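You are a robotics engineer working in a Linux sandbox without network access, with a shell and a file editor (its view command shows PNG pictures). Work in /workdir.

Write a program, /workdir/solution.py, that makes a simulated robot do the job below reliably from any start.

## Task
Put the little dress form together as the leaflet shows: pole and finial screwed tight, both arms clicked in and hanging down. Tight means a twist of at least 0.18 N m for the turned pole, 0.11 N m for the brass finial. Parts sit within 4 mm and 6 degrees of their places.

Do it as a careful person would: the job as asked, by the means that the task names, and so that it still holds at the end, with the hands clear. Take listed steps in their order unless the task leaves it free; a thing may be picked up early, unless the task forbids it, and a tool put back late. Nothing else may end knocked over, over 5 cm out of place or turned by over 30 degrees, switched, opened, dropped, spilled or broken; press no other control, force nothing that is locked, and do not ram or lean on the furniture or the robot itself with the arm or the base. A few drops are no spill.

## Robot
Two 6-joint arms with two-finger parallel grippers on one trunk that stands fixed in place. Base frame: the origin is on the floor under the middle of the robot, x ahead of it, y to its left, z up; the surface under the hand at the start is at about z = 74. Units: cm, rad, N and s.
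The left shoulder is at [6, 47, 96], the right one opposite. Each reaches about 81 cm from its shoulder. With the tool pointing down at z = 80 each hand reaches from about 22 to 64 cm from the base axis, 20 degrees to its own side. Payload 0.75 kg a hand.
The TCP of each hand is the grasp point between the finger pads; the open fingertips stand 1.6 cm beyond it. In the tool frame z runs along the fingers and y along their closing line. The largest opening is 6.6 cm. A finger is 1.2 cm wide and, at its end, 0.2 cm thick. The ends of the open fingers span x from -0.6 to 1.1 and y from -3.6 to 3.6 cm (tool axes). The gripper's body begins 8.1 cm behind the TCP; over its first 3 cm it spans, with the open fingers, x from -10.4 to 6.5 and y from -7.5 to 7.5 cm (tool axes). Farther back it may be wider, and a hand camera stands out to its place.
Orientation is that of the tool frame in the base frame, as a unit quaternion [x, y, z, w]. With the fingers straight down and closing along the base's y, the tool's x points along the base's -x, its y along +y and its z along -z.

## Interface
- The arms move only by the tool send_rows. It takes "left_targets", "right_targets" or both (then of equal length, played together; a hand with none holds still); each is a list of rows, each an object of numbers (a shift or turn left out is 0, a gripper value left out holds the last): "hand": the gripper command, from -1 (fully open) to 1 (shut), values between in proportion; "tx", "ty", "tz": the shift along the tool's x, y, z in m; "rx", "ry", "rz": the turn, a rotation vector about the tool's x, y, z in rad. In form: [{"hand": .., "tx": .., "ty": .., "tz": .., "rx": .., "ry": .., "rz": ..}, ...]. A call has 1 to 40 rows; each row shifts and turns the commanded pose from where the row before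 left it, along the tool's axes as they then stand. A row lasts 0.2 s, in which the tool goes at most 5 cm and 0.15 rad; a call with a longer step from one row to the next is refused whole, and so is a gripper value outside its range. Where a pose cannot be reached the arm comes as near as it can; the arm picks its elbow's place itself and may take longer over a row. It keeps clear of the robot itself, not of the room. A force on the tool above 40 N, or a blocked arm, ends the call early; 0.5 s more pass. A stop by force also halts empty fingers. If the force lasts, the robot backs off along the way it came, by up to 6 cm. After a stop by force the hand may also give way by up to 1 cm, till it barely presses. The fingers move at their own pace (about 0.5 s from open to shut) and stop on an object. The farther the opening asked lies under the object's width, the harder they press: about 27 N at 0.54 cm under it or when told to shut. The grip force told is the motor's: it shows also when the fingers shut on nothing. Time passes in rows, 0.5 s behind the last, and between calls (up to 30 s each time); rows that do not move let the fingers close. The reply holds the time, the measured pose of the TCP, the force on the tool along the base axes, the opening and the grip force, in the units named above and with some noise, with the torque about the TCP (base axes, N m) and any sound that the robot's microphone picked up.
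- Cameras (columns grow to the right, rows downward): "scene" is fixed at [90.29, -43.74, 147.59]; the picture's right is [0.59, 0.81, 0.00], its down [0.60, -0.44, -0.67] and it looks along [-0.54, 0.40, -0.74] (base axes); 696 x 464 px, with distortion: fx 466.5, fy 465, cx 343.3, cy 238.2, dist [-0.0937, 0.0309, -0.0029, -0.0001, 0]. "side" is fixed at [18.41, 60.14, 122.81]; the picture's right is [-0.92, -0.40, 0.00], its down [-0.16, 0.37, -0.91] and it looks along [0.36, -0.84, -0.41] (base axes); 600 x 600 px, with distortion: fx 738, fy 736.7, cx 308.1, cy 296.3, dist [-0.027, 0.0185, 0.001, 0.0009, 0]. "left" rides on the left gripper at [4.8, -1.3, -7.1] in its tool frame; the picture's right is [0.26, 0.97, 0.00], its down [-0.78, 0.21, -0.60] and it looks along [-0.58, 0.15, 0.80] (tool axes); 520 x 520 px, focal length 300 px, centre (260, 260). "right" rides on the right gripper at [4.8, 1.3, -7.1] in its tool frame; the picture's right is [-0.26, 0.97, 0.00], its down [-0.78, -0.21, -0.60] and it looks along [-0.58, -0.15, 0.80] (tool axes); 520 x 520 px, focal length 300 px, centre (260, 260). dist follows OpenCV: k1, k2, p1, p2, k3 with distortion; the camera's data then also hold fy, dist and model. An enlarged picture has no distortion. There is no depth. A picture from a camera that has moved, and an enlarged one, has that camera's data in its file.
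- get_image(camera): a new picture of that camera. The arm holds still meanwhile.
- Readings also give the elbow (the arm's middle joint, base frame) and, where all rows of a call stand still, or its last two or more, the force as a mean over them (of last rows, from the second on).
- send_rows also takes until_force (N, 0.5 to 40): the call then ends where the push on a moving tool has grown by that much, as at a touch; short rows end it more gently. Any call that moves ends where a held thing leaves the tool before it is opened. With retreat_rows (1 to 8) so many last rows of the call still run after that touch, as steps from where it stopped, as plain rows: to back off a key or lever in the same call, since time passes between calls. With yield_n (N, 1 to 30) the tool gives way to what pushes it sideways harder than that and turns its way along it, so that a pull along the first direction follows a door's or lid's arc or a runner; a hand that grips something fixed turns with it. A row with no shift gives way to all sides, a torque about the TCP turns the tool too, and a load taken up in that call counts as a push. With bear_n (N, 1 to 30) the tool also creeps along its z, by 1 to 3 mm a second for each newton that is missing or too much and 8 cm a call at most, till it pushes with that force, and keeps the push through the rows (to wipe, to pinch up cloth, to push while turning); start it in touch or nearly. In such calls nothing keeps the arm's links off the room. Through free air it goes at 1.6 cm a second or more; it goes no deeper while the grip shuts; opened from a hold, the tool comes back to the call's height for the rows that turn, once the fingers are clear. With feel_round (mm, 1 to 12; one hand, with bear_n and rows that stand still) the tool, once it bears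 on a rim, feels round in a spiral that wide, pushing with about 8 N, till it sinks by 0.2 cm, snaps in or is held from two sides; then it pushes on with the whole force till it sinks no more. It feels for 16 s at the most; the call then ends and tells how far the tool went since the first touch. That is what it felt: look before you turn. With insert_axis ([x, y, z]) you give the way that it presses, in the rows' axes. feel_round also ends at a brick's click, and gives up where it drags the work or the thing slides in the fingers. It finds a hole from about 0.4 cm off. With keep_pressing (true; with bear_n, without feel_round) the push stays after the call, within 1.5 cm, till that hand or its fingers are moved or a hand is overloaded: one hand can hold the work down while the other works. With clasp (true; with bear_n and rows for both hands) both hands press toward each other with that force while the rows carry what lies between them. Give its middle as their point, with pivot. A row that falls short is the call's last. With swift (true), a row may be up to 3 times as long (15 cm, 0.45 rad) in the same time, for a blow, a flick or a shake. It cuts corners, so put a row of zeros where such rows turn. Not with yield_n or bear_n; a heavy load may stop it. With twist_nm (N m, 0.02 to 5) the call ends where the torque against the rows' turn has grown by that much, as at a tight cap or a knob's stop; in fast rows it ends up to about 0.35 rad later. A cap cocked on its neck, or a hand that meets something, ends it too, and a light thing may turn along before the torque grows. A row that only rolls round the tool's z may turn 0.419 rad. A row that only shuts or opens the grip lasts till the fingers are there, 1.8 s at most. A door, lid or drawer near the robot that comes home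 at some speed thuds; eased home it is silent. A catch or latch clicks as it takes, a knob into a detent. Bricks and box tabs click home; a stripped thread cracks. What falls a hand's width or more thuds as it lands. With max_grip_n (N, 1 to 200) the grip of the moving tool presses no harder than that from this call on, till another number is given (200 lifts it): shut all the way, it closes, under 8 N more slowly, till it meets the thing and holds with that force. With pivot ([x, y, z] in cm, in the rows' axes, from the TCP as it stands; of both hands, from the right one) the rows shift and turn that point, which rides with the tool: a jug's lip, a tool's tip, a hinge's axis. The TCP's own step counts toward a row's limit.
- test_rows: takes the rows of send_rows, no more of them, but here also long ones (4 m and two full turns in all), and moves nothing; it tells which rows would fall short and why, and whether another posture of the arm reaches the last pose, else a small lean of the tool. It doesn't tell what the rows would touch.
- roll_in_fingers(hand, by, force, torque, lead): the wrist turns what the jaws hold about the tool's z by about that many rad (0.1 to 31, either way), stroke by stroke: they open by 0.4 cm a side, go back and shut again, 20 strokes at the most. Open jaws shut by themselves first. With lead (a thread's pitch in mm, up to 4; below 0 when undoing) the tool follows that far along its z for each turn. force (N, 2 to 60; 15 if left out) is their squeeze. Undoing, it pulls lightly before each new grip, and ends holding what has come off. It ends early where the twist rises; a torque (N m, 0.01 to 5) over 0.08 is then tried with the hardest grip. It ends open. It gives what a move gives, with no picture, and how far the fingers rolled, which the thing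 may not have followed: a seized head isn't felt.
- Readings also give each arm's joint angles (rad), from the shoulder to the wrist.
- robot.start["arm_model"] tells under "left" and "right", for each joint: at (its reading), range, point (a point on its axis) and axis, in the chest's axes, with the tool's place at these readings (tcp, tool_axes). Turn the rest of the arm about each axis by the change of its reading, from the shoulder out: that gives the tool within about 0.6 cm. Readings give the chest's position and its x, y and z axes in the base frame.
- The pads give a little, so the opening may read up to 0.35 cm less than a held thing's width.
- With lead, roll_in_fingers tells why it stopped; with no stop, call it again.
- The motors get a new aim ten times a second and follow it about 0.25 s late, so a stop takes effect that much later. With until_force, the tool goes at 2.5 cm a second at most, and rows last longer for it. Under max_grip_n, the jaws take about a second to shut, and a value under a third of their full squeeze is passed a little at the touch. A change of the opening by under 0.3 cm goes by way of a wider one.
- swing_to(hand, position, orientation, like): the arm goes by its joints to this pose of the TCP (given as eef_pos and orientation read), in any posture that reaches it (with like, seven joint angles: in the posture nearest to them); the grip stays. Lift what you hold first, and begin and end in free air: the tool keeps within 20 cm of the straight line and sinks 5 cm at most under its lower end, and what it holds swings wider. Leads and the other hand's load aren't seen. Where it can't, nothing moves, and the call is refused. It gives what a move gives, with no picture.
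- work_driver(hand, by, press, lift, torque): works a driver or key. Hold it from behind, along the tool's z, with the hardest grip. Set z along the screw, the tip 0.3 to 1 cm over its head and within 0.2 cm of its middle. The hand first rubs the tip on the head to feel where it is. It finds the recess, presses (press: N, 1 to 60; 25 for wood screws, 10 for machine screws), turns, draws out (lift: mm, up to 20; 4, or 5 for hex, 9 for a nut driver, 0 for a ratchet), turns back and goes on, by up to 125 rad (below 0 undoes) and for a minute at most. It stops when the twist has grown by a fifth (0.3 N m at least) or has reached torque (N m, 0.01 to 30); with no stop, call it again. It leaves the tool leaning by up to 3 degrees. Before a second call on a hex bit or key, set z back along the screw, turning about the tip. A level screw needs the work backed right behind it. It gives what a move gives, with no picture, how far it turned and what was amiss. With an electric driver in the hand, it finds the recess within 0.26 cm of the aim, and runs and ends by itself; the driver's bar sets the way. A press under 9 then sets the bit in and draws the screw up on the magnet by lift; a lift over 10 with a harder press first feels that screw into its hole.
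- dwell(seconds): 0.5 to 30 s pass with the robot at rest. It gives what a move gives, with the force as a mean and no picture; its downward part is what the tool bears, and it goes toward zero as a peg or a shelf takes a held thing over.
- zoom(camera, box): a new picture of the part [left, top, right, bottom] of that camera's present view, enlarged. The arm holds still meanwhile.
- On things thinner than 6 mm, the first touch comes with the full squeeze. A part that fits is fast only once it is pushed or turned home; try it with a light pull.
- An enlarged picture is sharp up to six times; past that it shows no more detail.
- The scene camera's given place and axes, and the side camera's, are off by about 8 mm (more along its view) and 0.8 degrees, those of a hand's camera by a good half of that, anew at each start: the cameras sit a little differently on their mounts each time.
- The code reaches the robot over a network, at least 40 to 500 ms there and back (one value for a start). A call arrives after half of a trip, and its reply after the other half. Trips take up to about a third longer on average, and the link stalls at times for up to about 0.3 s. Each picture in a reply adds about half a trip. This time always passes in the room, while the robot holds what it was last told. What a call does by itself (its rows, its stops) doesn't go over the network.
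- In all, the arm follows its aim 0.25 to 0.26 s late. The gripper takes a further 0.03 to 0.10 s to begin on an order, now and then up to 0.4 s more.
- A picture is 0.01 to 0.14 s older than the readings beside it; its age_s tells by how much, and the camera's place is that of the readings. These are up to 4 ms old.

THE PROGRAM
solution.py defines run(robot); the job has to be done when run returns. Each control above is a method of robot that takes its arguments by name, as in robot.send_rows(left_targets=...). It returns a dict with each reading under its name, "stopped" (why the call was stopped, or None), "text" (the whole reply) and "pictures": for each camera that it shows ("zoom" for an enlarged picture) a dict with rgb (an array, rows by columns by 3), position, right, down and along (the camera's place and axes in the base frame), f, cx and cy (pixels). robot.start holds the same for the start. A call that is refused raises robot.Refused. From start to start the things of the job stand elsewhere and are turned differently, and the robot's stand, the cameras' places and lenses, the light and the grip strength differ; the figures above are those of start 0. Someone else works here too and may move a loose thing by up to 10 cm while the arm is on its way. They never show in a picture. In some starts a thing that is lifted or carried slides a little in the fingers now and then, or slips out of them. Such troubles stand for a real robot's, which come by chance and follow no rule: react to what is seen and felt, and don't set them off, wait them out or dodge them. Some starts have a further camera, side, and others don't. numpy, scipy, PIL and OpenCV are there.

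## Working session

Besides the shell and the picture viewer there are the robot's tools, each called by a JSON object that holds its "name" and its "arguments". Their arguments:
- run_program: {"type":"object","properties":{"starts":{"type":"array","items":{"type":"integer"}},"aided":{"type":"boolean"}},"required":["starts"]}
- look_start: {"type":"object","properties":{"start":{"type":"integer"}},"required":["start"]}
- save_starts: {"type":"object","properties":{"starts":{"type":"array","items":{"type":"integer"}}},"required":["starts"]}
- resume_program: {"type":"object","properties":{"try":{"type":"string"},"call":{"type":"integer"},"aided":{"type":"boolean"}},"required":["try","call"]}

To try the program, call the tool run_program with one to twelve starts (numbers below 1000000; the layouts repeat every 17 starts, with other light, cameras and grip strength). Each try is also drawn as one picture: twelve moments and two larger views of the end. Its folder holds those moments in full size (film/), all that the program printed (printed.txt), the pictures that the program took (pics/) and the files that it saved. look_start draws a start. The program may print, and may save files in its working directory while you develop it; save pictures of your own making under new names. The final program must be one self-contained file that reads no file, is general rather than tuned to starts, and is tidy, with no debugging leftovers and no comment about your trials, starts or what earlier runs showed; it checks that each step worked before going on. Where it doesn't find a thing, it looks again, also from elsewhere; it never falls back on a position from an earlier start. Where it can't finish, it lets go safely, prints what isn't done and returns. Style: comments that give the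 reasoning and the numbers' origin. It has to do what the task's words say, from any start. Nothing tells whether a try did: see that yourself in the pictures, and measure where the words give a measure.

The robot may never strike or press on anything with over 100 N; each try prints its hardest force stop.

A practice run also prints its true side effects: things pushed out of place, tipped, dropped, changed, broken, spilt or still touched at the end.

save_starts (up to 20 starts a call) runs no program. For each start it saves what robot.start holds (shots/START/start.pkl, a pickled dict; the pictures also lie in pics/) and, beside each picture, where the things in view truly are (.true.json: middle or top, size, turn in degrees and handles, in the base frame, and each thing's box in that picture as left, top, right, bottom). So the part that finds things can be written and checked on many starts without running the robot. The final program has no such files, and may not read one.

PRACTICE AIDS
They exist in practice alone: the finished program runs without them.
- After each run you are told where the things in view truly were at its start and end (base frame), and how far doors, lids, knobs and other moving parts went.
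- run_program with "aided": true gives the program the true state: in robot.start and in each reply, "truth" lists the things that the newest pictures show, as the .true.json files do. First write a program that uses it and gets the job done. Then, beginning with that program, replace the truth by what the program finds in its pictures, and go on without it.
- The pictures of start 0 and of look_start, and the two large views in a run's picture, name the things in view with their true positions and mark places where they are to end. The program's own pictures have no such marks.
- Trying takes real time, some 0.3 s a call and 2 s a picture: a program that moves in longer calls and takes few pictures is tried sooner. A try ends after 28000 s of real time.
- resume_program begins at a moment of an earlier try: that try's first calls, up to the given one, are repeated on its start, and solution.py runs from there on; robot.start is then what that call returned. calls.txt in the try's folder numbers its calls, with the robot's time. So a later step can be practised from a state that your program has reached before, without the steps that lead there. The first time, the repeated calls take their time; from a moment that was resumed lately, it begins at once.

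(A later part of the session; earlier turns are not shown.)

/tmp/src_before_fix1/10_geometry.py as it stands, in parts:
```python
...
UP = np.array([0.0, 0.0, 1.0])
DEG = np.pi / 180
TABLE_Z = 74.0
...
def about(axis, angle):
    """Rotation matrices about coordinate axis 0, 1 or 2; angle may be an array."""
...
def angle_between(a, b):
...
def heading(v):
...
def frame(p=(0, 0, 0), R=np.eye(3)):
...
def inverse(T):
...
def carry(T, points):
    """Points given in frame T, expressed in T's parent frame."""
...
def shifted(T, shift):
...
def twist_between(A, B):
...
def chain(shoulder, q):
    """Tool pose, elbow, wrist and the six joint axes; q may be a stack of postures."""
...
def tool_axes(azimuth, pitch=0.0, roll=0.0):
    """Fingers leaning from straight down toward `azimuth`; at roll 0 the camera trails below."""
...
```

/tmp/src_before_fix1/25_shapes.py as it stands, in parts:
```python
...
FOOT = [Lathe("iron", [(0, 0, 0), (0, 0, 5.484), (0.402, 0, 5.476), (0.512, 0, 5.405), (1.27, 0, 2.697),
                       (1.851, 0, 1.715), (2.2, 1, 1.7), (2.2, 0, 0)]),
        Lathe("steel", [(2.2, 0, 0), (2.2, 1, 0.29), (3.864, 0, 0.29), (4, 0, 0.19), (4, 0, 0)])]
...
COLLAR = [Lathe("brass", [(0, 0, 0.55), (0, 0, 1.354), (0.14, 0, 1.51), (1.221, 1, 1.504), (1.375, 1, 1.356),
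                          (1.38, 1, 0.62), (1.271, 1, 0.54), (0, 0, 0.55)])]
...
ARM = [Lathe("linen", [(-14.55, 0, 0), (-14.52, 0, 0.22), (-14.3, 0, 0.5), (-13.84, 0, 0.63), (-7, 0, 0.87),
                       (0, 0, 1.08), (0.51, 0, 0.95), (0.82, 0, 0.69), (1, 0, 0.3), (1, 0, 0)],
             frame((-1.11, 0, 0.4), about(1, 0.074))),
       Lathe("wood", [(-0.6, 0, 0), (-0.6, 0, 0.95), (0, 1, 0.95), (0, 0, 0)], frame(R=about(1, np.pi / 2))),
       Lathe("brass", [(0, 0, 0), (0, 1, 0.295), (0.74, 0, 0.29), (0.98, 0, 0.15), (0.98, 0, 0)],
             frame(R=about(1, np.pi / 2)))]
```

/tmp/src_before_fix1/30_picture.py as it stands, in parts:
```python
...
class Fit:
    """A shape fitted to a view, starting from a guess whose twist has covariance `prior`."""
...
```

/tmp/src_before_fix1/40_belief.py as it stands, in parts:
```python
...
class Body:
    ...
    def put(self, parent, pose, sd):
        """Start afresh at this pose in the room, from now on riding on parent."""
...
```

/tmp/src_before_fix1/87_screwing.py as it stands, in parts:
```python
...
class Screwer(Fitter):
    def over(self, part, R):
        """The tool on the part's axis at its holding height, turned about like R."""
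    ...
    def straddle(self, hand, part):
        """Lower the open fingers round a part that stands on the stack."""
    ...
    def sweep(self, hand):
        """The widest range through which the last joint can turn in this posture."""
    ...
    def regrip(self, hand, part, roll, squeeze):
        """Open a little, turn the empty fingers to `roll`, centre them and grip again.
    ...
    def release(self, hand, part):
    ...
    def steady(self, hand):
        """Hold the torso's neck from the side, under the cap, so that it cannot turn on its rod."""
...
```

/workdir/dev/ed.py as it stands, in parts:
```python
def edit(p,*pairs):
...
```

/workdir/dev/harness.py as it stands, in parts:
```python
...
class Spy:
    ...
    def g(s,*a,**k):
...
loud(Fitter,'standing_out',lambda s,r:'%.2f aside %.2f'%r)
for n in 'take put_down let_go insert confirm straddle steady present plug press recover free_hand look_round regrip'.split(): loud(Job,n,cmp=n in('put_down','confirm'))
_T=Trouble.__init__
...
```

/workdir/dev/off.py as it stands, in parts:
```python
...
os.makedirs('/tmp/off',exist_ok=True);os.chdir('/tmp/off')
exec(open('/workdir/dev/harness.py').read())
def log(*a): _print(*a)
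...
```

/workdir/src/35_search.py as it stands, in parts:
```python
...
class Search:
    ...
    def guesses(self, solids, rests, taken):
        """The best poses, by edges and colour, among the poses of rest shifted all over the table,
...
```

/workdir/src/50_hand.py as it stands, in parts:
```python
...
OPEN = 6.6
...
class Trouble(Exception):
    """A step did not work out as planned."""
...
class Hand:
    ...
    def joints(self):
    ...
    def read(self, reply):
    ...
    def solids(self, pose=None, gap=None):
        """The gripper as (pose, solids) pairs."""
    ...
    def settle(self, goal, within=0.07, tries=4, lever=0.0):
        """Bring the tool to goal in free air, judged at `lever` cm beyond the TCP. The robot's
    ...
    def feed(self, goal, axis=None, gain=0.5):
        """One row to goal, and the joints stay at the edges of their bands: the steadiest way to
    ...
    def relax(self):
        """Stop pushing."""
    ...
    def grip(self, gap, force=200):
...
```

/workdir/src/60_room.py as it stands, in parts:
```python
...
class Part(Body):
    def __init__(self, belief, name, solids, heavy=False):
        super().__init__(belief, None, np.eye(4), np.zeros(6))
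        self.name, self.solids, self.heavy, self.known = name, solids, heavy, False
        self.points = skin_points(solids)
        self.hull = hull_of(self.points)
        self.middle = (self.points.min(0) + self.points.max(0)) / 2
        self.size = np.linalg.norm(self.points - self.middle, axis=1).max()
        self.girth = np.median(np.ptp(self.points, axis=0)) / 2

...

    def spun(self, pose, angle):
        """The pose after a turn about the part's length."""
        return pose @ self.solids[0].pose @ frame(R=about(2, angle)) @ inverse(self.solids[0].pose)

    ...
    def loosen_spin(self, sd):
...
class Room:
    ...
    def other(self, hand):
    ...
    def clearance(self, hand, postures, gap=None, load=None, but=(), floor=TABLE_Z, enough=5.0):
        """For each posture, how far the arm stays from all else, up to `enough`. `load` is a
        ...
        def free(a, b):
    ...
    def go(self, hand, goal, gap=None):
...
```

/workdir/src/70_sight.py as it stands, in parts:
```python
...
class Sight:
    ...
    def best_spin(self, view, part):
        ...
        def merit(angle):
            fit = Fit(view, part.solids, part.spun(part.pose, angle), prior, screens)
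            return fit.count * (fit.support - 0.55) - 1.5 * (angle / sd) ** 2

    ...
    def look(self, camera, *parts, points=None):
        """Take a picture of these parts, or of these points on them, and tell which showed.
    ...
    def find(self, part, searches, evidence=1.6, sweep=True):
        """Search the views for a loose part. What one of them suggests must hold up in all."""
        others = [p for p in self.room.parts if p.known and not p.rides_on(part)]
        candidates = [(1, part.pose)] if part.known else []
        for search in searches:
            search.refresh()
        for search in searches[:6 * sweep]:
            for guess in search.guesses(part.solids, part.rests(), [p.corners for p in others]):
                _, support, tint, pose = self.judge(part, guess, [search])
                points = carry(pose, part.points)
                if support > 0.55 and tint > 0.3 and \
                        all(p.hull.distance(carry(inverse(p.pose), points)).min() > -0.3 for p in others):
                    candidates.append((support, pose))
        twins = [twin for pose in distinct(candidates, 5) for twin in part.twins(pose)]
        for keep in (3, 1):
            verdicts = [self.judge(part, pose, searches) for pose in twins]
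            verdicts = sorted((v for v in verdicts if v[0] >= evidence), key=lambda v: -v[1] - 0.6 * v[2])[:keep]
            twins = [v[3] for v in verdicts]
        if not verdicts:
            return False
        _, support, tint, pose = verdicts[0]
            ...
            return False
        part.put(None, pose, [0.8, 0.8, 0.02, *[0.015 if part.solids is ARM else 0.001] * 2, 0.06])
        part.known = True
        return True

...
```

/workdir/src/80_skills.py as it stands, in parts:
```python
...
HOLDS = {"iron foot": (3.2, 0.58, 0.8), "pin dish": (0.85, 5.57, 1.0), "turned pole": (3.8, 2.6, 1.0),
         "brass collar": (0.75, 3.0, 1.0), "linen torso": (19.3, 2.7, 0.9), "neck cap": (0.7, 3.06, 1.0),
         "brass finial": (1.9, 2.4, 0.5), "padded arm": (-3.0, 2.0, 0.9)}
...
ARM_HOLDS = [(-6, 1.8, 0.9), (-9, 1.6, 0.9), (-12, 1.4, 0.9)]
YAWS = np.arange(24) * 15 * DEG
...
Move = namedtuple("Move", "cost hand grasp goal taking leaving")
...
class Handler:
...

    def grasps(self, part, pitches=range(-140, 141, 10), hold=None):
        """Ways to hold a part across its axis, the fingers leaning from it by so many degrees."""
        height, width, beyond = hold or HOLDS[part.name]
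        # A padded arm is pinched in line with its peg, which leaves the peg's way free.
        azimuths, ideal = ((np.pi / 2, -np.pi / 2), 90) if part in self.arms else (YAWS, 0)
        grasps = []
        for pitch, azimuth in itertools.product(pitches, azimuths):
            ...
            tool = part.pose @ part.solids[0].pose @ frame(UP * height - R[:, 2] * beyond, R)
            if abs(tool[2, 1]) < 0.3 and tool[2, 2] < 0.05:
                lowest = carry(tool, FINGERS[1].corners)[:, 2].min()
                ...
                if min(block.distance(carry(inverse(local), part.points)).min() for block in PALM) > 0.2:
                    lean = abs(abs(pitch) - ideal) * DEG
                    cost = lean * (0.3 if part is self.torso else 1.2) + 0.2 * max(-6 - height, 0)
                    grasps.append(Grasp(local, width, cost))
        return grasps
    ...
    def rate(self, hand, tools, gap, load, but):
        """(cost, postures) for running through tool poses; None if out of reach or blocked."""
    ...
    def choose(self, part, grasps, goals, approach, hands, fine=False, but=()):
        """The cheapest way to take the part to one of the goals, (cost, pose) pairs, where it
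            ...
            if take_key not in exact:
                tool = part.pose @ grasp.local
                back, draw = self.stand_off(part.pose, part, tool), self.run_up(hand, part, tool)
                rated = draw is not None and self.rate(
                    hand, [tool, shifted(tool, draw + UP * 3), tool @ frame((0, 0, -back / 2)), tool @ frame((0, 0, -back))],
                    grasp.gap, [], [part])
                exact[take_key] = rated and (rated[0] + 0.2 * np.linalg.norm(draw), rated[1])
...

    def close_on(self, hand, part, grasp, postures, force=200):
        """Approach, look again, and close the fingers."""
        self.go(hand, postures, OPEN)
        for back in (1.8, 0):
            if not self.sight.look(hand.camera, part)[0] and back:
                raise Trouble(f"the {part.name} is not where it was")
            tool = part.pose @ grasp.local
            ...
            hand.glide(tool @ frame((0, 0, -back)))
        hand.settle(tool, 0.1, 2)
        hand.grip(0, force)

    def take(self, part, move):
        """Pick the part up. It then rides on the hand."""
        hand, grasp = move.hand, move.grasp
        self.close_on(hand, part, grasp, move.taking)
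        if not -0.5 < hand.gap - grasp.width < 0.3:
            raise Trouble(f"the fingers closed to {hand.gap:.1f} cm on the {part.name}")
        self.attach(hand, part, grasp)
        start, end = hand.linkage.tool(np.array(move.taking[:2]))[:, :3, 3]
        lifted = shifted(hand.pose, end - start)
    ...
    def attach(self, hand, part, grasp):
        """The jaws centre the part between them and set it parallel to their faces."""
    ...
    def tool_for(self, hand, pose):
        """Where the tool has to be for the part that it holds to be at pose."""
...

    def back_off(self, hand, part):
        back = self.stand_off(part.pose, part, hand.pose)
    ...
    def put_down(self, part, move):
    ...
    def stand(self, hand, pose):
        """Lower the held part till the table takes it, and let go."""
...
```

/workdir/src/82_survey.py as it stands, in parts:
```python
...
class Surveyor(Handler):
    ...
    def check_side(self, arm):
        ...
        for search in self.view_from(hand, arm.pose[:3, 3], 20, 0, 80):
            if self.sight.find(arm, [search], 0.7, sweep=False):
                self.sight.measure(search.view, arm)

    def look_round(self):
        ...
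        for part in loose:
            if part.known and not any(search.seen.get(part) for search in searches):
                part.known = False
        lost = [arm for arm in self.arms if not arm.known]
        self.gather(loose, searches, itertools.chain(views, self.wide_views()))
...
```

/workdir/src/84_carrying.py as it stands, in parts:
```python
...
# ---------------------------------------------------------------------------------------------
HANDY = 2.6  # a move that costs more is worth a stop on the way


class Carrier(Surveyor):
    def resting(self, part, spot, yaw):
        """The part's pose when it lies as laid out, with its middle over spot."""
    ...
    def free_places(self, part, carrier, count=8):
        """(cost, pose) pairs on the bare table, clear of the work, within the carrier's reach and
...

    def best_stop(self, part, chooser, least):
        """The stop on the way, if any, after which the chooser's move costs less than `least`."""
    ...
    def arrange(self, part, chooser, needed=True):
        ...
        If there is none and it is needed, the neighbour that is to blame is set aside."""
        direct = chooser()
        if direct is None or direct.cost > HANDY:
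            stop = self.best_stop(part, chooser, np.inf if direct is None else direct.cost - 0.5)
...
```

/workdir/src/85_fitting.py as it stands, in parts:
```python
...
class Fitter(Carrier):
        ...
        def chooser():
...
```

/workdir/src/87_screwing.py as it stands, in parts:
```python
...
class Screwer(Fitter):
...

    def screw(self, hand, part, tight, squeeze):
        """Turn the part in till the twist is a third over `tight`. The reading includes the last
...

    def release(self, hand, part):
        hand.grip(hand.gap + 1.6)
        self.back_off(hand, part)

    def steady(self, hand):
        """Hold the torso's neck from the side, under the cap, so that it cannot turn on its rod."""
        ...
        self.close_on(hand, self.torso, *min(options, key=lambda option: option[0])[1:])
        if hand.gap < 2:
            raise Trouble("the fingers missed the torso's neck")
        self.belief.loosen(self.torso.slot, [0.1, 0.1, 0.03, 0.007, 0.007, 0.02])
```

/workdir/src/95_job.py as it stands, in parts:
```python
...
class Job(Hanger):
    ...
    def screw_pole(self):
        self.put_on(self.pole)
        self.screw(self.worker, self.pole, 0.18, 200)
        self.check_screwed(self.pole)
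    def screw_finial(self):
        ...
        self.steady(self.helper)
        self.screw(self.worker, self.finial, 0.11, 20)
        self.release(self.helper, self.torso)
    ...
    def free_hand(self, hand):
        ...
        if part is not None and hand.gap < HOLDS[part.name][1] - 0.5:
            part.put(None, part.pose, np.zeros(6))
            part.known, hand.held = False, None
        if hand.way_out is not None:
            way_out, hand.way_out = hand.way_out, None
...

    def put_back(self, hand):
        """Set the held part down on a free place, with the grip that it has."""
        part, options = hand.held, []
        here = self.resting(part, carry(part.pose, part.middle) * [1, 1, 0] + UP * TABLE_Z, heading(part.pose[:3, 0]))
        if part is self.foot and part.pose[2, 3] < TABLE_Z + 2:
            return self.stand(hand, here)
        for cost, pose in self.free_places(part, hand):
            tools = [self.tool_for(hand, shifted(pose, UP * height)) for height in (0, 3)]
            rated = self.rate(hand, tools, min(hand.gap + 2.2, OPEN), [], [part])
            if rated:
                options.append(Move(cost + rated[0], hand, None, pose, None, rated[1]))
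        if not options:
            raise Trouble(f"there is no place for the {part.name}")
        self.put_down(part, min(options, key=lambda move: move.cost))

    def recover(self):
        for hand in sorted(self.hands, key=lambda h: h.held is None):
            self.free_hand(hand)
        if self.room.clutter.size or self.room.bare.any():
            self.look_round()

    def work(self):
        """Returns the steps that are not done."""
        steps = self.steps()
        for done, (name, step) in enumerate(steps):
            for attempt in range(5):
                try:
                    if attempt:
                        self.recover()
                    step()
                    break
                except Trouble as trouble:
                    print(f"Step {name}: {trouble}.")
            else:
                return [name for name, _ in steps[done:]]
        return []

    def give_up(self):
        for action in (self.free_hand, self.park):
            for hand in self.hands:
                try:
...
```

```bash
cd /workdir; python3 - <<'EOF'
exec(open('dev/ed.py').read())
edit('src/70_sight.py',
('''            fit = Fit(view, part.solids, part.spun(part.pose, angle), prior, screens)
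            return fit.count''','''            pose = part.spun(part.pose, angle)
            if angle and carry(pose, part.points)[:, 2].min() < TABLE_Z - 0.4:
                return -np.inf
            fit = Fit(view, part.solids, pose, prior, screens)
            return fit.count'''),
('''            for guess in search.guesses(part.solids, part.rests(), [p.corners for p in others]):''',
'''            for guess in itertools.chain(*(search.guesses(part.solids, rests, [p.corners for p in others])
                                           for rests in ways)):'''),
('''        candidates = [(1, part.pose)] if part.known else []
''','''        candidates = [(1, part.pose)] if part.known else []
        ways = [part.rests()] + [part.falls()] * (part.lost and part.solids not in (ARM, FOOT, COLLAR))
'''),
('''        part.put(None, pose, [0.8, 0.8, 0.02, *[0.015 if part.solids is ARM else 0.001] * 2, 0.06])
''','''        sinking, tilting = (0.02, 0.015) if part.solids is ARM else (0.02, 0.001) if abs(pose[2, 2]) > 0.9 else (0.3, 0.04)
        part.put(None, pose, [0.8, 0.8, sinking, tilting, tilting, 0.06])
'''))
edit('src/60_room.py',
('''        self.name, self.solids, self.heavy, self.known = name, solids, heavy, False
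''','''        self.name, self.solids, self.heavy, self.known, self.lost = name, solids, heavy, False, False
'''),
('''    def spun(self, pose, angle):''','''    def falls(self):
        """The same for a part that has fallen: a flat one upside down, a long one on its side,
        with its top sunk by the angle at which two of its rims touch the table."""
        sunk = {"turned pole": 4, "brass finial": -10, "linen torso": 3}.get(self.name, 90)
        fall = frame(R=about(1, (90 + sunk) * DEG) @ about(2, np.pi / 2))
        body = self.solids[0]
        fall = shifted(fall, -np.r_[carry(fall, body.middle)[:2], carry(fall, self.points)[:, 2].min()])
        return [frame(R=about(2, yaw)) @ fall for yaw in np.arange(1 if sunk == 90 else 45) * 8 * DEG]

    @property
    def wrong_way_up(self):
        return self.pose[2, 0] > np.sin(15 * DEG) if self.solids is ARM else self.pose[2, 2] < -0.7

    def lose(self):
        self.put(None, self.pose, np.zeros(6))
        self.known, self.lost = False, True

    def spun(self, pose, angle):'''))
edit('src/80_skills.py',
('''        # A padded arm is pinched in line with its peg, which leaves the peg's way free.
        azimuths, ideal = ((np.pi / 2, -np.pi / 2), 90) if part in self.arms else (YAWS, 0)
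''','''        # What lies is pinched level; a padded arm so in line with its peg, which leaves that free.
        upward = (part.pose @ part.solids[0].pose)[2, :3]
        azimuths = YAWS if abs(upward[2]) > 0.7 else heading(upward) + np.array([0, np.pi])
'''),
('''            if abs(tool[2, 1]) < 0.3 and tool[2, 2] < 0.05:''','''            if tool[2, 2] < 0.05:'''),
('''                    lean = abs(abs(pitch) - ideal) * DEG
''','''                    lean = angle_between(tool[:3, 2], -UP)
'''),
('''        height, width, beyond = hold or HOLDS[part.name]
''','''        height, width, beyond = hold or HOLDS[part.name]
'''),
('pitches=range(-140, 141, 10)','pitches=range(-180, 180, 10)'),
('''            tool = part.pose @ grasp.local
            if back:
''','''            tool = part.pose @ grasp.local
            if np.linalg.norm(twist_between(tool, hand.linkage.tool(postures[0]))[3:]) > 15 * DEG:
                raise Trouble(f"the {part.name} has turned")
            if back:
'''),
('''        self.go(hand, postures, OPEN)
        for back in (1.8, 0):''','''        self.go(hand, postures, OPEN)
        if part.parent is None:
            part.loosen_spin(0.2)
        for back in (1.8, 0):'''),
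(('''        self.close_on(hand, part, grasp, move.taking)''','''        start, end = hand'''),'''        self.close_on(hand, part, grasp, move.taking)
        self.attach(hand, part, grasp)
'''),
('''        hand.settle(tool, 0.1, 2)
        hand.grip(0, force)
''','''        hand.settle(tool, 0.1, 2)
        hand.grip(0)
        if not -0.5 < hand.gap - grasp.width < 0.3:
            raise Trouble(f"the fingers closed to {hand.gap:.1f} cm on the {part.name}")
'''),
('def close_on(self, hand, part, grasp, postures, force=200):','def close_on(self, hand, part, grasp, postures):'),
('''    def back_off(self''','''    def release(self, hand, part):
        hand.grip(hand.gap + 1.6)
        self.back_off(hand, part)

    def back_off(self'''))
edit('src/82_survey.py',
('''            if self.sight.find(arm, [search], 0.7, sweep=False):
''','''            if self.sight.find(arm, [search], 0.7, sweep=False):
                arm.loosen_spin(0.6 * arm.lost)
'''),
('''            if part.known and not any(search.seen.get(part) for search in searches):
                part.known = False
''','''            if part.known and not any(search.seen.get(part) for search in searches):
                part.lose()
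'''))
edit('src/84_carrying.py',
('''    def best_stop(self''','''    def put_back(self, hand):
        """Set the held part down on a free place, with the grip that it has."""
        part, options = hand.held, []
        if part is self.foot and part.pose[2, 3] < TABLE_Z + 2:
            return self.stand(hand, self.resting(part, np.r_[part.pose[:2, 3], TABLE_Z], heading(part.pose[:3, 0])))
        for cost, pose in self.free_places(part, hand):
            tools = [self.tool_for(hand, shifted(pose, UP * height)) for height in (0, 3)]
            rated = self.rate(hand, tools, min(hand.gap + 2.2, OPEN), [], [part])
            if rated:
                options.append(Move(cost + rated[0], hand, None, pose, None, rated[1]))
        if not options:
            raise Trouble(f"there is no place for the {part.name}")
        self.put_down(part, min(options, key=lambda move: move.cost))

    def turn_over(self, part):
        """What lies wrong way up goes from hand to hand, and the second takes it from its underside."""
        arm, here, moves = part in self.arms, part.local, []
        part.local = part.spun(self.resting(part, self.place * [1, 1, 0] + UP * TABLE_Z, 0), np.pi)
        seconds = self.grasps(part, (-90, 90) if arm else (0,))
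        part.local = here
        for giver, taker in (self.hands, self.hands[::-1]):
            goals = []
            for spot, swing, pitch, roll in itertools.product(MEETINGS, (-0.4, 0, 0.4), (1.0, 1.5), YAWS[::3]):
                tool = frame(spot, tool_axes(heading(giver.shoulder - taker.shoulder) + swing, pitch, roll))
                rated = self.rate(taker, [tool, tool @ frame((0, 0, -6))], OPEN, [], [part])
                if rated:
                    goals += [(rated[0], tool @ inverse(grasp.local)) for grasp in seconds[:2]]
            firsts = self.grasps(part, hold=ARM_HOLDS[1] if arm else None)
            moves.append(self.choose(part, [g for g in firsts if g.cost < 0.7], goals, UP * 0, [giver]))
        move = min(filter(None, moves), key=lambda move: move.cost, default=None)
        if move is None:
            raise Trouble(f"no hand can turn the {part.name} over")
        giver, taker, options = move.hand, self.room.other(move.hand), []
        self.take(part, move)
        self.sight.look(giver.camera, part)
        self.go(giver, move.leaving)
        for grasp in seconds:
            tool = part.pose @ grasp.local
            rated = self.rate(taker, [tool @ frame((0, 0, -back)) for back in (0, 3, 6)], grasp.gap, [], [part])
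            if rated:
                apart = self.room.clearance(taker, rated[1], grasp.gap, [], [part], enough=1).min()
                options += [(rated[0] - 3 * apart, grasp, rated[1])] * bool(apart > -0.2)
        if not options:
            raise Trouble(f"the {taker.side} hand does not get at the {part.name}")
        _, grasp, postures = min(options, key=lambda option: option[0])
        self.close_on(taker, part, grasp, postures)
        self.attach(taker, part, grasp)
        giver.held = None
        self.release(giver, part)
        self.sight.look(giver.camera, part)
        self.put_back(taker)

    def best_stop(self'''),
('''        direct = chooser()
        if direct is None or direct.cost > HANDY:''','''        if part.wrong_way_up:
            self.turn_over(part)
        direct = chooser()
        if direct is None or direct.cost > HANDY:'''),
('''HANDY = 2.6  # a move that costs more is worth a stop on the way
''','''HANDY = 2.6  # a move that costs more is worth a stop on the way
MEETINGS = np.array([[40.0, 0, 98], [36, -10, 98], [36, 10, 98]])  # both hands reach there, lying level
'''))
edit('src/85_fitting.py',
('''            part.put(None, part.pose, np.zeros(6))
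            part.known = False
''','''            part.lose()
'''))
edit('src/87_screwing.py',
(('''    def screw(self''','''    def steady('''),'''    def wrench(self, hand, twist):
        """Turn on in small steps, since a stop lets the joint spring back; True once the twist
        reads so high three times over. Pressing down keeps the foot from turning on the table."""
        hand.feed(shifted(hand.pose, -UP * 0.25), UP, 0)
        twists = [0, 0]
        while len(twists) < 14 and np.mean(twists[-3:]) < twist:
            hand.roll(0.025)
            twists.append(hand.moment[2])
        hand.relax()
        return np.mean(twists[-3:]) >= twist

    def screw(self, hand, part, tight, squeeze):
        """Turn the part in till the twist is well over `tight`. The reading includes the last
        joint's friction, which shows when the empty fingers turn back."""
        self.straddle(hand, part)
        low, high = self.sweep(hand)
        turned, frictions, margin = 0.0, [], 1.6
        while turned < 70:  # the threads take up to 6 turns, and the fingers slip a little
            frictions.append(self.regrip(hand, part, low, squeeze))
            hand.feed(shifted(hand.pose, -UP * 0.15), UP, 0)
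            stopped = hand.roll(high - 0.25 - hand.joints[5], twist_nm=0.6 * tight)
            turned += max(hand.joints[5] - low, 1)
            if stopped:
                if self.wrench(hand, margin * tight + max(np.median(frictions), 0.03)):
                    return self.release(hand, part)
                # Something slipped: squeeze harder next time, and settle for a little less.
                squeeze, margin = squeeze + 2, max(margin - 0.1, 1.3)
        raise Trouble(f"the {part.name} does not get tight")

'''),
('''        if hand.gap < 2:
            raise Trouble("the fingers missed the torso's neck")
''',''))
edit('src/95_job.py',
(('''    def put_back(self''','''    def recover'''),''),
('''            part.put(None, part.pose, np.zeros(6))
            part.known, hand.held = False, None
''','''            part.lose()
            hand.held = None
'''),
('self.screw(self.worker, self.pole, 0.18, 200)','self.screw(self.worker, self.pole, 0.18, 40)'),
('self.screw(self.worker, self.finial, 0.11, 20)','self.screw(self.worker, self.finial, 0.11, 21)'))
edit('dev/harness.py',("recover free_hand look_round regrip'","recover free_hand look_round regrip turn_over'"))
EOF
grep -n "class Lathe" -A22 src/20_solids.py | head -50; A="0 9" B="5 12" bash /tmp/mall.sh
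```

```text
14:class Lathe:
15-    """A solid round its z axis. Profile rows run up the outside and down a bore:
16-    (height, kind of edge there, radius, further terms of an unround section)."""
17-    CELLS = 50  # per cm, in the table that tells inside from outside
18-
19-    def __init__(self, colour, profile, pose=np.eye(4)):
20-        self.colour, self.pose = colour, pose
21-        rows = np.array([list(row) + [0] * (8 - len(row)) for row in profile], float)
22-        self.z, self.kind, self.radius = rows[:, 0], rows[:, 1], rows[:, 2:]
23-        self.round = not self.radius[:, 1:].any()
24-        self.floor = self.z.min() - 0.1
25-        corners = np.c_[self.radius[:, 0], self.z - self.floor] * self.CELLS
26-        table = np.zeros(corners.max(0).astype(int)[::-1] + 8, np.uint8)
27-        corners[self.radius[:, 0] == 0, 0] = -5
28-        cv2.fillPoly(table, [np.round(corners * 16).astype(np.int32)], 1, shift=4)
29-        # Shrunk a little, so that a point on the surface does not hide itself.
30-        self.inside = cv2.erode(table, np.ones((5, 5), np.uint8))
31-        self.middle = UP * (self.z.min() + self.z.max()) / 2
32-        self.reach = np.hypot(np.abs(self.radius).sum(1), self.z - self.middle[2]).max()
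33-        self.run = np.r_[0, np.cumsum(np.hypot(np.diff(self.z), np.diff(self.radius[:, 0])))]
34-
35-    def surface(self, k, phi):
36-        """Point, tangent round the axis and tangent along the profile at row k (fractional)."""

S 0;  L, [35., 14., 74.], []; arm R 0.8 p90; arm R 0.8 p90; foot R 1.0 p30; shift foot R 1.0 p30; dish L 1.0 p20; pole L 0.6 p20; collar R 1.6 p40; arm R 0.8 p90; arm R 0.8 p90; torso R 1.4 p70; cap L 0.4 p10; finial L 0.5 p10; arm R 0.8 p90; arm R 0.8 p90; end t 745 calls 306 pics 101 cpu 15;
S 9;  L, [38., 16., 74.], [cap]; shift cap L 0.6 p0; arm R 1.1 p100; arm, None; foot L 1.0 p10; shift foot L 1.0 p10; dish L 0.3 p0; pole L 1.2 p40; collar L 0.1 p0; arm R 1.1 p100; arm, None; torso L 0.1 p20; cap L 0.5 p10; finial L 1.0 p30; arm R 1.1 p100; shift arm R 2.7 p120; arm R 0.7 p90; end t 846 calls 341 pics 112 cpu 23;
S 5;  L, [32., 13., 74.], [dish]; shift dish L 0.7 p0; arm R 1.1 p100; shift arm R 1.3 p100; arm R 0.8 p90; foot L 1.4 p10; shift foot L 1.4 p10; dish L 0.3 p0; pole L 0.0 p0; collar L 0.5 p10; arm R 0.8 p90; arm R 1.1 p100; torso L 0.1 p20; cap L 0.6 p20; finial L 1.0 p20; arm R 0.8 p90; arm R 1.1 p100; end t 832 calls 339 pics 111 cpu 28;
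S 12;  L, [33., 12., 74.], [collar]; shift collar L 0.6 p0; shift arm R 0.7 p100; arm R 0.8 p90; arm, None; foot L 0.0 p0; shift foot L 0.0 p0; dish L 0.3 p0; pole L 0.0 p0; collar L 0.0 p0; arm R 0.8 p90; arm, None; torso L 0.2 p20; cap L 0.6 p20; finial L 0.5 p10; arm R 0.8 p90; shift arm R 2.0 p120; arm R 0.6 p90; end t 799 calls 344 pics 115 cpu 26;
```

```bash
cd /workdir; wc -l src/*.py dev/*.py; ls runs | tail -20
```

```text
    10 src/00_head.py
   133 src/10_geometry.py
   148 src/20_solids.py
    36 src/25_shapes.py
   198 src/30_picture.py
   100 src/35_search.py
   118 src/40_belief.py
   287 src/50_hand.py
   328 src/60_room.py
   237 src/70_sight.py
   267 src/80_skills.py
   100 src/82_survey.py
   204 src/84_carrying.py
   102 src/85_fitting.py
    91 src/87_screwing.py
   104 src/89_hanging.py
   116 src/95_job.py
    54 dev/ba.py
    56 dev/ba2.py
    18 dev/base0.py
     9 dev/build.py
    19 dev/e1.py
    18 dev/e2.py
    39 dev/e3.py
    28 dev/e4.py
    40 dev/e5.py
    26 dev/e6.py
    18 dev/e7.py
     8 dev/ed.py
    20 dev/h2.py
   144 dev/harness.py
    57 dev/kin.py
    13 dev/lib.py
   100 dev/mock.py
    25 dev/off.py
     7 dev/pics.py
    68 dev/rig.py
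     8 dev/shapes0.py
    11 dev/sheet.py
    22 dev/t_arm.py
    29 dev/t_ba.py
    15 dev/t_cal.py
    38 dev/t_col.py
    35 dev/t_ekf.py
    34 dev/t_err.py
     8 dev/t_fk.py
    35 dev/t_fric.py
    17 dev/t_grip.py
    15 dev/t_prof.py
    22 dev/t_search.py
    33 dev/t_survey.py
    22 dev/t_torso.py
   134 dev/vis0.py
  3824 total
031_start10
031_start11
031_start15
032_start0
032_start11
032_start5
033_start11
034_start11
035_start0
035_start13
035_start14
035_start16
035_start2
035_start3
035_start4
035_start5
035_start6
035_start7
035_start8
035_start9
```

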